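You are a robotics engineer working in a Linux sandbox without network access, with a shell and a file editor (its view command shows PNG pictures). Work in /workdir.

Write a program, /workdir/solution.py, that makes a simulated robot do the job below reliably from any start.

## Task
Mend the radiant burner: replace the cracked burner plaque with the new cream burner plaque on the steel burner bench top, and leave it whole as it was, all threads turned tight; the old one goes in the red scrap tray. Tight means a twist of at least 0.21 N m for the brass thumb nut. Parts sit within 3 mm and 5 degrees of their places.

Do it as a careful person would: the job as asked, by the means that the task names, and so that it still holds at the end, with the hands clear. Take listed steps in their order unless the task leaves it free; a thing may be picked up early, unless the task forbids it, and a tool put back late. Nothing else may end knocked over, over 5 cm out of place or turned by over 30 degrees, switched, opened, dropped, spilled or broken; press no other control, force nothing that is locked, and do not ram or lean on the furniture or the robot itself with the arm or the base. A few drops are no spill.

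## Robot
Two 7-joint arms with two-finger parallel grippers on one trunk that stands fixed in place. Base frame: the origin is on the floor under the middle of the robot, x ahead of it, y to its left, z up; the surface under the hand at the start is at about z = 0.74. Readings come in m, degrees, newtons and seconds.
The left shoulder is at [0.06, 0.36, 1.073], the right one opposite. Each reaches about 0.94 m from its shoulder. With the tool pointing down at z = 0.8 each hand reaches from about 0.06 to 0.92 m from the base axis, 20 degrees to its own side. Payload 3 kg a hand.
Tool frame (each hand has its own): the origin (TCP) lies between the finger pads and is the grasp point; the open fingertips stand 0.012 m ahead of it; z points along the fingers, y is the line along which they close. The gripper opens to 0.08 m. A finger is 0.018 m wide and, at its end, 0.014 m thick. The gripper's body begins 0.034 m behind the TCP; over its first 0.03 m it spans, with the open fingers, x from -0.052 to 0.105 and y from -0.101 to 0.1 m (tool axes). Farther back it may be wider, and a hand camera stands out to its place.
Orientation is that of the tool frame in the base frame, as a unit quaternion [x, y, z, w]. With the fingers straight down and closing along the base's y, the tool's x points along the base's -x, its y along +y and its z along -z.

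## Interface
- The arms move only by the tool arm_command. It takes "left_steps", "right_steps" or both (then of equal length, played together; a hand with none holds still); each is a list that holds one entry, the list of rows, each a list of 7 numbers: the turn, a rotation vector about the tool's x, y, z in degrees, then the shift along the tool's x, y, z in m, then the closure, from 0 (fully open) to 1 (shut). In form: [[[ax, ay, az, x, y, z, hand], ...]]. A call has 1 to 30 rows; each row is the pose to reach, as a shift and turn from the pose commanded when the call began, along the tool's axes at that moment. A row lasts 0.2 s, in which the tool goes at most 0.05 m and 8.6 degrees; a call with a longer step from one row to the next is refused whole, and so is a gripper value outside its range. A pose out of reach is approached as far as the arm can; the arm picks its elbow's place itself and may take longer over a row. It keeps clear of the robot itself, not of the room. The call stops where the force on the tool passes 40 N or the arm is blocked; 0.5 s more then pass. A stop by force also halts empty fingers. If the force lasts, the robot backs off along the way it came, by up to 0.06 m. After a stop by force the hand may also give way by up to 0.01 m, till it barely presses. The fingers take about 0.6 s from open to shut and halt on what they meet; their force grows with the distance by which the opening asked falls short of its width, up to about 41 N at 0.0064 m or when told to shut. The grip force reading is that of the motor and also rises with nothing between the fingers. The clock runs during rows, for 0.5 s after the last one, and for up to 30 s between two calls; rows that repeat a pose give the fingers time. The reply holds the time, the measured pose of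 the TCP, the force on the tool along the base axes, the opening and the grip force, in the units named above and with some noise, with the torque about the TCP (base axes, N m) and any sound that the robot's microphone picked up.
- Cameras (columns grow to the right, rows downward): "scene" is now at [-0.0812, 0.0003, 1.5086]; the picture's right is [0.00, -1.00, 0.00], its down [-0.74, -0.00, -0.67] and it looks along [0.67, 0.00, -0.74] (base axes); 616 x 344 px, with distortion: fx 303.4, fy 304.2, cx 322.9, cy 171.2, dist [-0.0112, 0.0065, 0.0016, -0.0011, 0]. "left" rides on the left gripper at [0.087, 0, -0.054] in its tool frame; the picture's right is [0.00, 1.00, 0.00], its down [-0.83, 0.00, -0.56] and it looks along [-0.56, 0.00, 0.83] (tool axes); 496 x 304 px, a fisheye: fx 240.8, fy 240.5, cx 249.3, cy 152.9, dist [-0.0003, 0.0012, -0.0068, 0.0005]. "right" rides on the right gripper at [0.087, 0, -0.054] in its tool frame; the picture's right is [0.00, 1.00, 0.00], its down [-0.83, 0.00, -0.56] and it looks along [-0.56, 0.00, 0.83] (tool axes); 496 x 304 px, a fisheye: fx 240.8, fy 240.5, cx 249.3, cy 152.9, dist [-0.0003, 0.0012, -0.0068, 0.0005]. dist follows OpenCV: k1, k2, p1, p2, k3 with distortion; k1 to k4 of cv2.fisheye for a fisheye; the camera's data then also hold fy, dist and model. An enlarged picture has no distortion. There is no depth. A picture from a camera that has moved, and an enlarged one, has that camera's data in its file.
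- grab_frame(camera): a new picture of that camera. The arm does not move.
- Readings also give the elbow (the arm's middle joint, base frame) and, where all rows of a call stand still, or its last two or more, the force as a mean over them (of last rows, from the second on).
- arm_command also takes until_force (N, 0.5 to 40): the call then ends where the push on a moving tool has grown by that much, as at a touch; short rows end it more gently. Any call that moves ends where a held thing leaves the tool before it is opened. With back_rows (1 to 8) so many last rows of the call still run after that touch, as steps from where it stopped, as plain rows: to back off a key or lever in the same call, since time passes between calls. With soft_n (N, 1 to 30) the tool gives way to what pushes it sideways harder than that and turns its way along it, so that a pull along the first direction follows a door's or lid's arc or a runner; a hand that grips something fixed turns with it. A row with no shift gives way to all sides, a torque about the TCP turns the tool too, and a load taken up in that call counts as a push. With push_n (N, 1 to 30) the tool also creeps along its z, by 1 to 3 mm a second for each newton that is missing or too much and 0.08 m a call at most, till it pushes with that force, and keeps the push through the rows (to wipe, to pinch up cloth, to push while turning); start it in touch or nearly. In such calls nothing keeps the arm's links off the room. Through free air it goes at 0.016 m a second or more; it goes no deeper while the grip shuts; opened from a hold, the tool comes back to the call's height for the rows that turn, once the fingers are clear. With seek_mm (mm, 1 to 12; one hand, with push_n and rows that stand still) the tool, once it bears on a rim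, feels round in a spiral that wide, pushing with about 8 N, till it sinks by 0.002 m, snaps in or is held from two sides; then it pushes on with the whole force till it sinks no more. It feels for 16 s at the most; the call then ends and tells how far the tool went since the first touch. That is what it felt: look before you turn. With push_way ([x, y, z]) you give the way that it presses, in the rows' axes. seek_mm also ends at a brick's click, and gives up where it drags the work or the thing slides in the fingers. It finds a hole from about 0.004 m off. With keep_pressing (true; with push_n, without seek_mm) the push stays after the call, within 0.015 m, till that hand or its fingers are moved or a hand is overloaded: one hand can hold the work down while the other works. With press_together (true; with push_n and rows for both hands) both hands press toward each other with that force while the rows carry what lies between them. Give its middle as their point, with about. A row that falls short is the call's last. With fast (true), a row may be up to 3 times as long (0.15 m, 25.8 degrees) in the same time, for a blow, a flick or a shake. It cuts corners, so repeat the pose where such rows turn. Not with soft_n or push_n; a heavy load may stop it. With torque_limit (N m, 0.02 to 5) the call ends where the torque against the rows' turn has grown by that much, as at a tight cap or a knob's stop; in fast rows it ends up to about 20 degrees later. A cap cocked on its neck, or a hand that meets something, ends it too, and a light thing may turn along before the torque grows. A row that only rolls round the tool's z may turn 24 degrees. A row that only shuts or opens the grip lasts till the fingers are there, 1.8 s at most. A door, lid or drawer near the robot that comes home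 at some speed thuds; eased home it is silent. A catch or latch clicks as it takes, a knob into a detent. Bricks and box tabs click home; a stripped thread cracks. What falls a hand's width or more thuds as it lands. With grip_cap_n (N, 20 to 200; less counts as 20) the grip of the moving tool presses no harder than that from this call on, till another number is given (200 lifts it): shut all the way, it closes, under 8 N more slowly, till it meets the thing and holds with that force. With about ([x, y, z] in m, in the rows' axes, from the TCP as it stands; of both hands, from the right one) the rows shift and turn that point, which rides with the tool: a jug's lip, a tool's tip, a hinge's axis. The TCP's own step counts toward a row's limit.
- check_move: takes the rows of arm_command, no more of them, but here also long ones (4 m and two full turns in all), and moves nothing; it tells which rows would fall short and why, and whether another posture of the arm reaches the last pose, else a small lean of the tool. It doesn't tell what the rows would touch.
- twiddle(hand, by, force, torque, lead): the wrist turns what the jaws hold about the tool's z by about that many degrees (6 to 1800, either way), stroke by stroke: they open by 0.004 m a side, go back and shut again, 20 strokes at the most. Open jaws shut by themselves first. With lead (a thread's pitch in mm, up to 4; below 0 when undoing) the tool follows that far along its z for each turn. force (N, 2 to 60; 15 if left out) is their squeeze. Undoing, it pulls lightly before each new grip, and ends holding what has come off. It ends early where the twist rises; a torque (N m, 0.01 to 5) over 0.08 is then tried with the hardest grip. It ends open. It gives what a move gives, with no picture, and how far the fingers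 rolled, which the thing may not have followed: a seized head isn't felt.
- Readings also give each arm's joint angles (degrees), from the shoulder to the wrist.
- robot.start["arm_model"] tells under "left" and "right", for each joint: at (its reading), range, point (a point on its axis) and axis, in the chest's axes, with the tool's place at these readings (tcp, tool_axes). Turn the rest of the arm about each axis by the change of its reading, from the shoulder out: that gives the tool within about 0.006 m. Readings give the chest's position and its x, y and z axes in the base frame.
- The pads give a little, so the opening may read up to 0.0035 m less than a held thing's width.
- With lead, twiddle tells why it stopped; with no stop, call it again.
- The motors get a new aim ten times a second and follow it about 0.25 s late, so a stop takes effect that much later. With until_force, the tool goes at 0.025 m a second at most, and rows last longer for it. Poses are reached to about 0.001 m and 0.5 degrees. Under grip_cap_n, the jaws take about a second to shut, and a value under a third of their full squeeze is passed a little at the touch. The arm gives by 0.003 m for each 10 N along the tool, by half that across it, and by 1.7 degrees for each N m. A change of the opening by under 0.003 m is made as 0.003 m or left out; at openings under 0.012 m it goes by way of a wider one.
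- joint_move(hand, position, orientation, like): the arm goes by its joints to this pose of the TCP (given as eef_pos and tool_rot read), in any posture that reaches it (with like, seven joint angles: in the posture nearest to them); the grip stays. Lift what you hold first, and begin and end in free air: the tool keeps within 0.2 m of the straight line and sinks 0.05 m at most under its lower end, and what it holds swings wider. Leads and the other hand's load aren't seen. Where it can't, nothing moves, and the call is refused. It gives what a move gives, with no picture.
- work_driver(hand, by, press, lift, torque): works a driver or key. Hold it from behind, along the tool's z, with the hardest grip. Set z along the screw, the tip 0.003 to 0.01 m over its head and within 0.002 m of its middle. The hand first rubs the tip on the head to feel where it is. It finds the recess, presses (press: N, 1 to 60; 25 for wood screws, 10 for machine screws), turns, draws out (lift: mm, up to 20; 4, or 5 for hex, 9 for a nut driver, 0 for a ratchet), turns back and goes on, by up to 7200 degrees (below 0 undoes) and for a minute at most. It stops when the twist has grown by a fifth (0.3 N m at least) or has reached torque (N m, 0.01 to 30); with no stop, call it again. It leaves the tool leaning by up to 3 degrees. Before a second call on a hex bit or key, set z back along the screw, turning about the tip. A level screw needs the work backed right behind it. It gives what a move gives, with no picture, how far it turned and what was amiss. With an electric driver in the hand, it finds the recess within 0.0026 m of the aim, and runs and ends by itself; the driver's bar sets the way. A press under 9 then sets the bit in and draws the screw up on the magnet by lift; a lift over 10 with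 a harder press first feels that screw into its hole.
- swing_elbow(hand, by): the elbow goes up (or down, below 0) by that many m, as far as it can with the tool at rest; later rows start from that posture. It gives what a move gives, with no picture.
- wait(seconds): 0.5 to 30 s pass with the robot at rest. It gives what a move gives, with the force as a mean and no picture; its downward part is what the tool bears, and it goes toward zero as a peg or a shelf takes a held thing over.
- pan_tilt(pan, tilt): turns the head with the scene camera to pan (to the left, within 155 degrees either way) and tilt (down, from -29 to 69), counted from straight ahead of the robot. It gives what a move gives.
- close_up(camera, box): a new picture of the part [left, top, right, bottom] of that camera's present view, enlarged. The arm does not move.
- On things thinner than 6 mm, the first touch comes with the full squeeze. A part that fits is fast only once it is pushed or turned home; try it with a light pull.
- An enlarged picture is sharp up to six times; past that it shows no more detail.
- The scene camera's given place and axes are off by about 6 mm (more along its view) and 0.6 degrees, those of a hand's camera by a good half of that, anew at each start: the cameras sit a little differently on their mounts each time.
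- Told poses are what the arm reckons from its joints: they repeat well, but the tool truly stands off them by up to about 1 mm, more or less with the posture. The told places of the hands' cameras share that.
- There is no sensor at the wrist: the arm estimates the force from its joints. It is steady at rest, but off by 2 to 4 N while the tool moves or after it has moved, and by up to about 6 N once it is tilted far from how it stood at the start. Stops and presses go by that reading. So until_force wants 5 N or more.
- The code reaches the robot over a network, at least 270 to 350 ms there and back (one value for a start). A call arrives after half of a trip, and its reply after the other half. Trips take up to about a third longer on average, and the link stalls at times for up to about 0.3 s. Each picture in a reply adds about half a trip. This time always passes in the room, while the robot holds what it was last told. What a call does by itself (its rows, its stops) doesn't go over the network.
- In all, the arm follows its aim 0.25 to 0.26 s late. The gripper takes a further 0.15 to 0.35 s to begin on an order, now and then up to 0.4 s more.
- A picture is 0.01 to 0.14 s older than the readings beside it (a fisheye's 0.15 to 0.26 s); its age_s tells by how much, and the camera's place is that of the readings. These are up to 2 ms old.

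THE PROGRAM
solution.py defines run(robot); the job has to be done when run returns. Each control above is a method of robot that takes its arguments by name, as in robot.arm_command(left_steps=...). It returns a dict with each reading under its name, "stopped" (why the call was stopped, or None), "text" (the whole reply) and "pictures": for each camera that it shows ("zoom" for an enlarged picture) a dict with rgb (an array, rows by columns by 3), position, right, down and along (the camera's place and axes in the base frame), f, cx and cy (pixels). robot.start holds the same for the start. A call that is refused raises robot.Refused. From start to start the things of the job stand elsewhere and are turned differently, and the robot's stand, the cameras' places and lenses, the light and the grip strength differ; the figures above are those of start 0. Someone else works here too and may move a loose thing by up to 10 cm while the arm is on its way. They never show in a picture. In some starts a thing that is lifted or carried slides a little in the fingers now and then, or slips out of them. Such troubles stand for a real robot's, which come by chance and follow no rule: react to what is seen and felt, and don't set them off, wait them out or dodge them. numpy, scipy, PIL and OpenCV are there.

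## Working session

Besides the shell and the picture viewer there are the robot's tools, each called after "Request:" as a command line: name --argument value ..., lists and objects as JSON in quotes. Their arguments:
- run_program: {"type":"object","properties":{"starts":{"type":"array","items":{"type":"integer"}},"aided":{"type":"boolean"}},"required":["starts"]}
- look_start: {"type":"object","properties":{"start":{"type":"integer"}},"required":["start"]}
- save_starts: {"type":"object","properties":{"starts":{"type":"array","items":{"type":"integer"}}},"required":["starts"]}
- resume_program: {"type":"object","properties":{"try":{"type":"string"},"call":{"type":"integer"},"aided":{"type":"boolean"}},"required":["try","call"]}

Start 0 reads:
clock: 0.0
left_eef_pos: [0.4702, 0.2651, 1.0382]
left_tool_rot: [0.0, 1.0, 0.0, 0.0]
left_contact_force: [-0.1, 0.0, 0.0]
left_wrist_torque: [0.0, 0.0, 0.0]
left_width: 0.0801
left_finger_force: 0.1
left_joint angles: [5.3, -19.9, 7.5, 144.7, 3.1, 55.0, 10.6]
left_elbow: [0.0289, 0.352, 1.3981]
right_eef_pos: [0.4805, -0.0676, 1.0162]
right_tool_rot: [0.001, 1.0, 0.0, 0.0]
right_contact_force: [-0.1, 0.0, 0.0]
right_wrist_torque: [0.0, 0.01, 0.0]
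right_width: 0.0801
right_finger_force: 0.1
right_joint angles: [30.5, -2.3, 4.3, 129.9, 0.2, 52.4, 34.7]
right_elbow: [0.1171, -0.32, 1.3922]
chest position: [-0.0, 0.0, 1.073]
chest axes: [[1.0, -0.0002, 0.0], [0.0002, 1.0, 0.0], [0.0, 0.0, 1.0]]
head pan, tilt: [0.2, 47.9]
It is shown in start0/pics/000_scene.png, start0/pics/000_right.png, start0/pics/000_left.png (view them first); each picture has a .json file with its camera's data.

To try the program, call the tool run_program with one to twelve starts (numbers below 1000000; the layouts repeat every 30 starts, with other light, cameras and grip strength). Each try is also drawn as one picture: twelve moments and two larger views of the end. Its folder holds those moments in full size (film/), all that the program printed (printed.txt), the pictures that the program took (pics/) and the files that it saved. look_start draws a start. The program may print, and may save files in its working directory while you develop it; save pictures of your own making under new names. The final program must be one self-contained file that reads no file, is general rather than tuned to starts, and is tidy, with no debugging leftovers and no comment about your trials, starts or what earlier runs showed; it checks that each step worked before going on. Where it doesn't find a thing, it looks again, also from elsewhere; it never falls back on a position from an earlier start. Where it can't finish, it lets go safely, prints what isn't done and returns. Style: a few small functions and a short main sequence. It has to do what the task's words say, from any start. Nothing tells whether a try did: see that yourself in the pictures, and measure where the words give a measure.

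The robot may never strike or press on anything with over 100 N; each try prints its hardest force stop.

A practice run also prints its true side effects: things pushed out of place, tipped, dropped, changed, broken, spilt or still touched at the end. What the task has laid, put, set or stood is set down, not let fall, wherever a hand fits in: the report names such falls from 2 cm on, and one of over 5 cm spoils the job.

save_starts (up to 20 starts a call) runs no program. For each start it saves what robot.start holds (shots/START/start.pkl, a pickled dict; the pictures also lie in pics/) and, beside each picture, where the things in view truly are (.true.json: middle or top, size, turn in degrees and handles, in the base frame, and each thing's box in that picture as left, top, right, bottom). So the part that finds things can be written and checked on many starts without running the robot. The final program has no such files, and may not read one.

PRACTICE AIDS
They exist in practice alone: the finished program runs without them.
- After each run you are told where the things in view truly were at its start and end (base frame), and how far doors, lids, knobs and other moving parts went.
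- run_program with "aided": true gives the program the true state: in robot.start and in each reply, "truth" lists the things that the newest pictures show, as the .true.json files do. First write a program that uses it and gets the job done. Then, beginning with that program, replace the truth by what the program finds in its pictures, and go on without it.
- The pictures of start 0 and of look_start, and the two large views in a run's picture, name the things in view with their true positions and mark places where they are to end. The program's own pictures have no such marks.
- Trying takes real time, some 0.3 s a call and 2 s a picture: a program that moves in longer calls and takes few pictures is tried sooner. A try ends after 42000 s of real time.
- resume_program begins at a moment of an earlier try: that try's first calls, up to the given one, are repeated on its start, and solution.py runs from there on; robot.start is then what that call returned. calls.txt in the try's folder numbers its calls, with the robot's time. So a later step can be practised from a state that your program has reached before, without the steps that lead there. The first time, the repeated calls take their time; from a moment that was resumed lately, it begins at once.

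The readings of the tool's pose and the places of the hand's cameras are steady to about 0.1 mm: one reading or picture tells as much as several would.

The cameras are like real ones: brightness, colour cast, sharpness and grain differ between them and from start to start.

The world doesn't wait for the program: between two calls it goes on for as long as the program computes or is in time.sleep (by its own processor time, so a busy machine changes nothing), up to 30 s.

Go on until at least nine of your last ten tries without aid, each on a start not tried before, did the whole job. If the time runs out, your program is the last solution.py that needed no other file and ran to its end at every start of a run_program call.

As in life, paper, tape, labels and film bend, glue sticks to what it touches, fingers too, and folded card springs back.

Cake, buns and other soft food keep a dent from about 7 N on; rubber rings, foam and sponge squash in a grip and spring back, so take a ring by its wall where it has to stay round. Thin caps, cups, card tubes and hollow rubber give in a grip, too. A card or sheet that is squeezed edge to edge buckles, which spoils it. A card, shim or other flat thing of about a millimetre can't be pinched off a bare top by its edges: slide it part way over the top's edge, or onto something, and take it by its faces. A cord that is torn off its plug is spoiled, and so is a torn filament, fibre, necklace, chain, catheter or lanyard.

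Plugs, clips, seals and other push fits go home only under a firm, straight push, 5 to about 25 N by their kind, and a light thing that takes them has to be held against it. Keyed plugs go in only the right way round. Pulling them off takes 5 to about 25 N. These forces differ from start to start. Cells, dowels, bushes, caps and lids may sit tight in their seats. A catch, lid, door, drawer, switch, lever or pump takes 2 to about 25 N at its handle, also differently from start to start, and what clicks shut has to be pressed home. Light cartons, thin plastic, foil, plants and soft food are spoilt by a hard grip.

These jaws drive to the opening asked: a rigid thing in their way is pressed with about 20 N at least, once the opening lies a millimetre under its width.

```bash
cd /workdir; ls -laR . | head -50; cat start0/pics/*.json; nproc; python3 -V; pip list 2>/dev/null
```

```text
.:
total 16
drwxr-xr-x  4 agent agent 4096 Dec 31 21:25 .
drwxr-xr-x 22 root  root  4096 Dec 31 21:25 ..
drwxr-xr-x  2 agent agent 4096 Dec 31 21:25 pics
drwxr-xr-x  3 agent agent 4096 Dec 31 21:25 start0

./pics:
total 8
drwxr-xr-x 2 agent agent 4096 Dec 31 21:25 .
drwxr-xr-x 4 agent agent 4096 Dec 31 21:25 ..

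./start0:
total 12
drwxr-xr-x 3 agent agent 4096 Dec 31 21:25 .
drwxr-xr-x 4 agent agent 4096 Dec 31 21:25 ..
drwxr-xr-x 2 agent agent 4096 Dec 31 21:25 pics

./start0/pics:
total 660
drwxr-xr-x 2 agent agent   4096 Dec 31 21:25 .
drwxr-xr-x 3 agent agent   4096 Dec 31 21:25 ..
-rw-r--r-- 1 agent agent    266 Jan  1  1970 000_left.json
-rw-r--r-- 1 agent agent 186876 Jan  1  1970 000_left.png
-rw-r--r-- 1 agent agent    273 Jan  1  1970 000_right.json
-rw-r--r-- 1 agent agent 192780 Jan  1  1970 000_right.png
-rw-r--r-- 1 agent agent    275 Jan  1  1970 000_scene.json
-rw-r--r-- 1 agent agent 269476 Jan  1  1970 000_scene.png
{"position": [0.3842, 0.2654, 1.0913], "right": [-0.0007, 1.0, 0.001], "down": [0.8279, 0.0, 0.561], "along": [0.561, 0.0012, -0.8279], "f": 240.8, "cx": 249.3, "cy": 152.9, "fy": 240.5, "dist": [-0.0003, 0.0012, -0.0068, 0.0005], "model": "fisheye", "age_s": 0.218}{"position": [0.3948, -0.0666, 1.0694], "right": [0.0002, 1.0, 0.0011], "down": [0.8279, -0.0008, 0.5608], "along": [0.5608, 0.0008, -0.8279], "f": 240.8, "cx": 249.3, "cy": 152.9, "fy": 240.5, "dist": [-0.0003, 0.0012, -0.0068, 0.0005], "model": "fisheye", "age_s": 0.218}{"position": [-0.0812, 0.0003, 1.5086], "right": [0.0033, -1.0, 0.0], "down": [-0.7425, -0.0025, -0.6699], "along": [0.6699, 0.0022, -0.7425], "f": 303.4, "cx": 322.9, "cy": 171.2, "fy": 304.2, "dist": [-0.0112, 0.0065, 0.0016, -0.0011, 0], "model": "radial", "age_s": 0.085}2
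Python 3.13.15
```

View /workdir/start0/pics/000_scene.png

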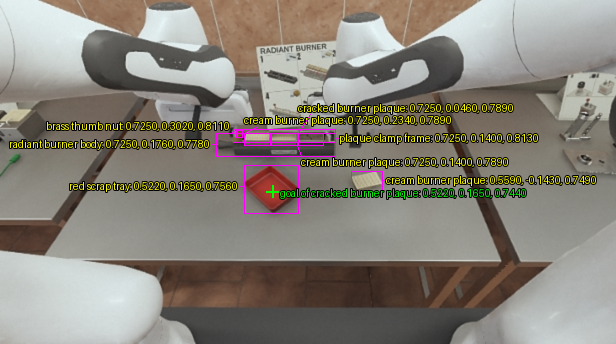

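View /workdir/start0/pics/000_right.png

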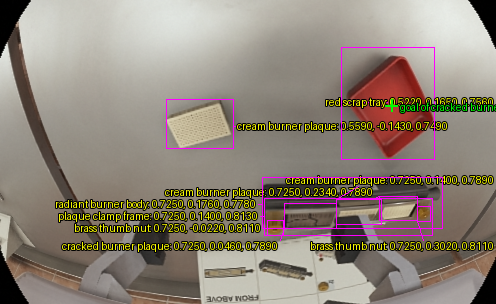

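View /workdir/start0/pics/000_left.png

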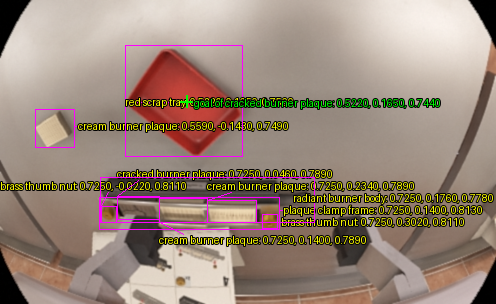

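Request:
save_starts --starts '[0,1,2,3,4,5,6,7,8,9,10,11,12,13,14,15,16,17,18,19]'

```text
shots/0: start.pkl, pics/000_scene.true.json, pics/000_right.true.json, pics/000_left.true.json
shots/1: start.pkl, pics/000_scene.true.json, pics/000_right.true.json, pics/000_left.true.json
shots/2: start.pkl, pics/000_scene.true.json, pics/000_right.true.json, pics/000_left.true.json
shots/3: start.pkl, pics/000_scene.true.json, pics/000_right.true.json, pics/000_left.true.json
shots/4: start.pkl, pics/000_scene.true.json, pics/000_right.true.json, pics/000_left.true.json
shots/5: start.pkl, pics/000_scene.true.json, pics/000_right.true.json, pics/000_left.true.json
shots/6: start.pkl, pics/000_scene.true.json, pics/000_right.true.json, pics/000_left.true.json
shots/7: start.pkl, pics/000_scene.true.json, pics/000_right.true.json, pics/000_left.true.json
shots/8: start.pkl, pics/000_scene.true.json, pics/000_right.true.json, pics/000_left.true.json
shots/9: start.pkl, pics/000_scene.true.json, pics/000_right.true.json, pics/000_left.true.json
shots/10: start.pkl, pics/000_scene.true.json, pics/000_right.true.json, pics/000_left.true.json
shots/11: start.pkl, pics/000_scene.true.json, pics/000_right.true.json, pics/000_left.true.json
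shots/12: start.pkl, pics/000_scene.true.json, pics/000_right.true.json, pics/000_left.true.json
shots/13: start.pkl, pics/000_scene.true.json, pics/000_right.true.json, pics/000_left.true.json
shots/14: start.pkl, pics/000_scene.true.json, pics/000_right.true.json, pics/000_left.true.json
shots/15: start.pkl, pics/000_scene.true.json, pics/000_right.true.json, pics/000_left.true.json
shots/16: start.pkl, pics/000_scene.true.json, pics/000_right.true.json, pics/000_left.true.json
shots/17: start.pkl, pics/000_scene.true.json, pics/000_right.true.json, pics/000_left.true.json
shots/18: start.pkl, pics/000_scene.true.json, pics/000_right.true.json, pics/000_left.true.json
shots/19: start.pkl, pics/000_scene.true.json, pics/000_right.true.json, pics/000_left.true.json
```

Request:
look_start --start 1

```text
clock: 0.0
left_eef_pos: [0.5251, 0.3244, 1.0134]
left_tool_rot: [0.0, 1.0, 0.0, 0.0]
left_contact_force: [0.0, 0.0, 0.0]
left_wrist_torque: [0.0, 0.01, 0.01]
left_width: 0.0801
left_finger_force: 0.1
left_joint angles: [-0.2, -9.7, 4.5, 138.7, 1.0, 50.9, 3.6]
left_elbow: [0.088, 0.354, 1.398]
right_eef_pos: [0.5683, -0.1304, 1.0177]
right_tool_rot: [0.0, 1.0, 0.0, 0.0]
right_contact_force: [0.0, 0.0, 0.0]
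right_wrist_torque: [0.01, 0.01, 0.0]
right_width: 0.0801
right_finger_force: 0.1
right_joint angles: [19.4, 5.0, 5.0, 120.6, -0.5, 54.4, 24.7]
right_elbow: [0.161, -0.317, 1.381]
chest position: [-0.0001, -0.0002, 1.073]
chest axes: [[1.0, 0.0, 0.0], [0.0, 1.0, 0.0], [0.0, 0.0, 1.0]]
head pan, tilt: [8.1, 52.1]
pictures: runs/002_start1/pics/000_scene.png, runs/002_start1/pics/000_right.png, runs/002_start1/pics/000_left.png
```

```bash
cd /workdir; ls shots/0 shots/0/pics; cat shots/0/pics/000_scene.true.json; echo; python3 -c "
import pickle
d=pickle.load(open('shots/0/start.pkl','rb'))
for k,v in d.items():
    if k=='pictures':
        for c,p in v.items(): print(c,{a:(b if a!='rgb' else b.shape) for a,b in p.items()})
    else: print(k,repr(v))
"; python3 -c "import cv2,scipy,numpy;print(cv2.__version__,scipy.__version__,numpy.__version__)"; python3 -c "import matplotlib"; free -g
```

```text
shots/0:
pics
start.pkl

shots/0/pics:
000_left.json
000_left.png
000_left.true.json
000_right.json
000_right.png
000_right.true.json
000_scene.json
000_scene.png
000_scene.true.json
{"time_s": 0.0, "things": [{"name": "cream burner plaque", "centre": [0.725, 0.234, 0.789], "size": [0.088, 0.054, 0.018], "yaw": -90.0, "tilt": 0, "foot_top_z": [0.78, 0.798], "box": [244, 133, 270, 145]}, {"name": "cream burner plaque", "centre": [0.725, 0.14, 0.789], "size": [0.088, 0.054, 0.018], "yaw": -90.0, "tilt": 0, "foot_top_z": [0.78, 0.798], "box": [271, 133, 297, 145]}, {"name": "cream burner plaque", "centre": [0.559, -0.143, 0.749], "size": [0.088, 0.054, 0.018], "yaw": 106.0, "tilt": 0, "foot_top_z": [0.74, 0.758], "box": [351, 171, 382, 192]}, {"name": "plaque clamp frame", "centre": [0.725, 0.14, 0.813], "size": [0.356, 0.06, 0.031], "yaw": -90.0, "tilt": 0, "foot_top_z": [0.798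, 0.829], "box": [233, 129, 335, 142]}, {"name": "brass thumb nut", "centre": [0.725, 0.302, 0.811], "size": [0.028, 0.028, 0.018], "yaw": -90.0, "tilt": 0, "foot_top_z": [0.802, 0.82], "box": [236, 130, 242, 137]}, {"name": "brass thumb nut", "centre": [0.725, -0.022, 0.811], "size": [0.028, 0.028, 0.018], "yaw": -90.0, "tilt": 0, "foot_top_z": [0.802, 0.82]}, {"name": "cracked burner plaque", "centre": [0.725, 0.046, 0.789], "size": [0.088, 0.054, 0.018], "yaw": -90.0, "tilt": 0, "foot_top_z": [0.78, 0.798], "box": [298, 133, 323, 145]}, {"name": "red scrap tray", "top": [0.522, 0.165, 0.744], "size": [0.136, 0.101], "yaw": 45.0}, {"name": "red scrap tray", "centre": [0.522, 0.165, 0.756], "size": [0.15, 0.115, 0.032], "yaw": 45.0, "tilt": 0, "foot_top_z": [0.74, 0.772], "box": [244, 165, 298, 213]}, {"name": "radiant burner body", "centre": [0.725, 0.176, 0.778], "size": [0.432, 0.076, 0.077], "yaw": -90.0, "tilt": 0, "foot_top_z": [0.74, 0.817], "box": [216, 133, 335, 156]}]}
stopped None
text 'clock: 0.0\nleft_eef_pos: [0.4702, 0.2651, 1.0382]\nleft_tool_rot: [0.0, 1.0, 0.0, 0.0]\nleft_contact_force: [-0.1, 0.0, 0.0]\nleft_wrist_torque: [0.0, 0.0, 0.0]\nleft_width: 0.0801\nleft_finger_force: 0.1\nleft_joint angles: [5.3, -19.9, 7.5, 144.7, 3.1, 55.0, 10.6]\nleft_elbow: [0.0289, 0.352, 1.3981]\nright_eef_pos: [0.4805, -0.0676, 1.0162]\nright_tool_rot: [0.001, 1.0, 0.0, 0.0]\nright_contact_force: [-0.1, 0.0, 0.0]\nright_wrist_torque: [0.0, 0.01, 0.0]\nright_width: 0.0801\nright_finger_force: 0.1\nright_joint angles: [30.5, -2.3, 4.3, 129.9, 0.2, 52.4, 34.7]\nright_elbow: [0.1171, -0.32, 1.3922]\nchest position: [-0.0, 0.0, 1.073]\nchest axes: [[1.0, -0.0002, 0.0], [0.0002, 1.0, 0.0], [0.0, 0.0, 1.0]]\nhead pan, tilt: [0.2, 47.9]'
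clock 0.0
left_eef_pos [0.4702, 0.2651, 1.0382]
left_tool_rot [0.0, 1.0, 0.0, 0.0]
left_contact_force [-0.1, 0.0, 0.0]
left_wrist_torque [0.0, 0.0, 0.0]
left_width 0.0801
left_finger_force 0.1
left_joint angles [5.3, -19.9, 7.5, 144.7, 3.1, 55.0, 10.6]
left_elbow [0.0289, 0.352, 1.3981]
right_eef_pos [0.4805, -0.0676, 1.0162]
right_tool_rot [0.001, 1.0, 0.0, 0.0]
right_contact_force [-0.1, 0.0, 0.0]
right_wrist_torque [0.0, 0.01, 0.0]
right_width 0.0801
right_finger_force 0.1
right_joint angles [30.5, -2.3, 4.3, 129.9, 0.2, 52.4, 34.7]
right_elbow [0.1171, -0.32, 1.3922]
chest position [-0.0, 0.0, 1.073]
chest axes [[1.0, -0.0002, 0.0], [0.0002, 1.0, 0.0], [0.0, 0.0, 1.0]]
head pan, tilt [0.2, 47.9]
scene {'position': array([-8.1200e-02,  3.0000e-04,  1.5086e+00]), 'right': array([ 0.0033, -1.    ,  0.    ]), 'down': array([-0.7425, -0.0025, -0.6699]), 'along': array([ 0.6699,  0.0022, -0.7425]), 'f': 303.4, 'cx': 322.9, 'cy': 171.2, 'fy': 304.2, 'dist': array([-0.0112,  0.0065,  0.0016, -0.0011,  0.    ]), 'model': 'radial', 'age_s': 0.085, 'rgb': (344, 616, 3)}
right {'position': array([ 0.3948, -0.0666,  1.0694]), 'right': array([2.0e-04, 1.0e+00, 1.1e-03]), 'down': array([ 8.279e-01, -8.000e-04,  5.608e-01]), 'along': array([ 5.608e-01,  8.000e-04, -8.279e-01]), 'f': 240.8, 'cx': 249.3, 'cy': 152.9, 'fy': 240.5, 'dist': array([-0.0003,  0.0012, -0.0068,  0.0005]), 'model': 'fisheye', 'age_s': 0.218, 'rgb': (304, 496, 3)}
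left {'position': array([0.3842, 0.2654, 1.0913]), 'right': array([-7.e-04,  1.e+00,  1.e-03]), 'down': array([0.8279, 0.    , 0.561 ]), 'along': array([ 0.561 ,  0.0012, -0.8279]), 'f': 240.8, 'cx': 249.3, 'cy': 152.9, 'fy': 240.5, 'dist': array([-0.0003,  0.0012, -0.0068,  0.0005]), 'model': 'fisheye', 'age_s': 0.218, 'rgb': (304, 496, 3)}
arm_model {'left': {'at': [5.31, -19.86, 7.49, 144.73, 3.11, 54.99, 10.57], 'range': [[-164.0, 164.0], [-99.0, 99.0], [-164.0, 164.0], [6.0, 174.0], [-164.0, 164.0], [-33.0, 179.0], [-209.0, 119.0]], 'point': [[0.06, 0.36, 0.0], [0.06, 0.36, 0.0], [-0.0469, 0.3699, 0.2972], [0.0287, 0.3521, 0.325], [0.3836, 0.2813, 0.1723], [0.3836, 0.2813, 0.1723], [0.4701, 0.2651, 0.0653]], 'axis': [[0.0, 0.0, -1.0], [0.0926, 0.9957, 0.0], [0.3382, -0.0315, -0.9405], [0.2138, 0.9759, 0.0443], [-0.8053, 0.1505, 0.5735], [0.1835, 0.983, -0.0002], [-0.0003, 0.0003, 1.0]], 'slides': [False, False, False, False, False, False, False], 'tcp': [0.4701, 0.2651, -0.0347], 'tool_axes': [[-1.0, 0.0001, -0.0003], [0.0001, 1.0, -0.0003], [0.0003, -0.0003, -1.0]]}, 'right': {'at': [30.54, -2.34, 4.26, 129.9, 0.22, 52.44, 34.73], 'range': [[-164.0, 164.0], [-99.0, 99.0], [-164.0, 164.0], [6.0, 174.0], [-164.0, 164.0], [-33.0, 179.0], [-209.0, 119.0]], 'point': [[0.06, -0.36, 0.0], [0.06, -0.36, 0.0], [0.0489, -0.3666, 0.3157], [0.1166, -0.3195, 0.3191], [0.4081, -0.1175, 0.1504], [0.4081, -0.1175, 0.1504], [0.4805, -0.0674, 0.0433]], 'axis': [[0.0, 0.0, 1.0], [-0.5082, 0.8612, 0.0], [-0.0351, -0.0207, 0.9992], [-0.5708, 0.8211, -0.003], [0.6519, 0.4509, -0.6097], [-0.5688, 0.8225, 0.0], [-0.0001, 0.0, -1.0]], 'slides': [False, False, False, False, False, False, False], 'tcp': [0.4804, -0.0674, -0.0567], 'tool_axes': [[-1.0, 0.001, 0.0001], [0.001, 1.0, 0.0], [-0.0001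, 0.0, -1.0]]}}
4.12.0 1.16.1 2.3.5
               total        used        free      shared  buff/cache   available
Mem:               3           0           3           0           0           3
Swap:              0           0           0Traceback (most recent call last):
  File "<string>", line 1, in <module>
    import matplotlib
ModuleNotFoundError: No module named 'matplotlib'
```

Request:
save_starts --starts '[20,21,22,23,24,25,26,27,28,29]'

```text
shots/20: start.pkl, pics/000_scene.true.json, pics/000_right.true.json, pics/000_left.true.json
shots/21: start.pkl, pics/000_scene.true.json, pics/000_right.true.json, pics/000_left.true.json
shots/22: start.pkl, pics/000_scene.true.json, pics/000_right.true.json, pics/000_left.true.json
shots/23: start.pkl, pics/000_scene.true.json, pics/000_right.true.json, pics/000_left.true.json
shots/24: start.pkl, pics/000_scene.true.json, pics/000_right.true.json, pics/000_left.true.json
shots/25: start.pkl, pics/000_scene.true.json, pics/000_right.true.json, pics/000_left.true.json
shots/26: start.pkl, pics/000_scene.true.json, pics/000_right.true.json, pics/000_left.true.json
shots/27: start.pkl, pics/000_scene.true.json, pics/000_right.true.json, pics/000_left.true.json
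shots/28: start.pkl, pics/000_scene.true.json, pics/000_right.true.json, pics/000_left.true.json
shots/29: start.pkl, pics/000_scene.true.json, pics/000_right.true.json, pics/000_left.true.json
```

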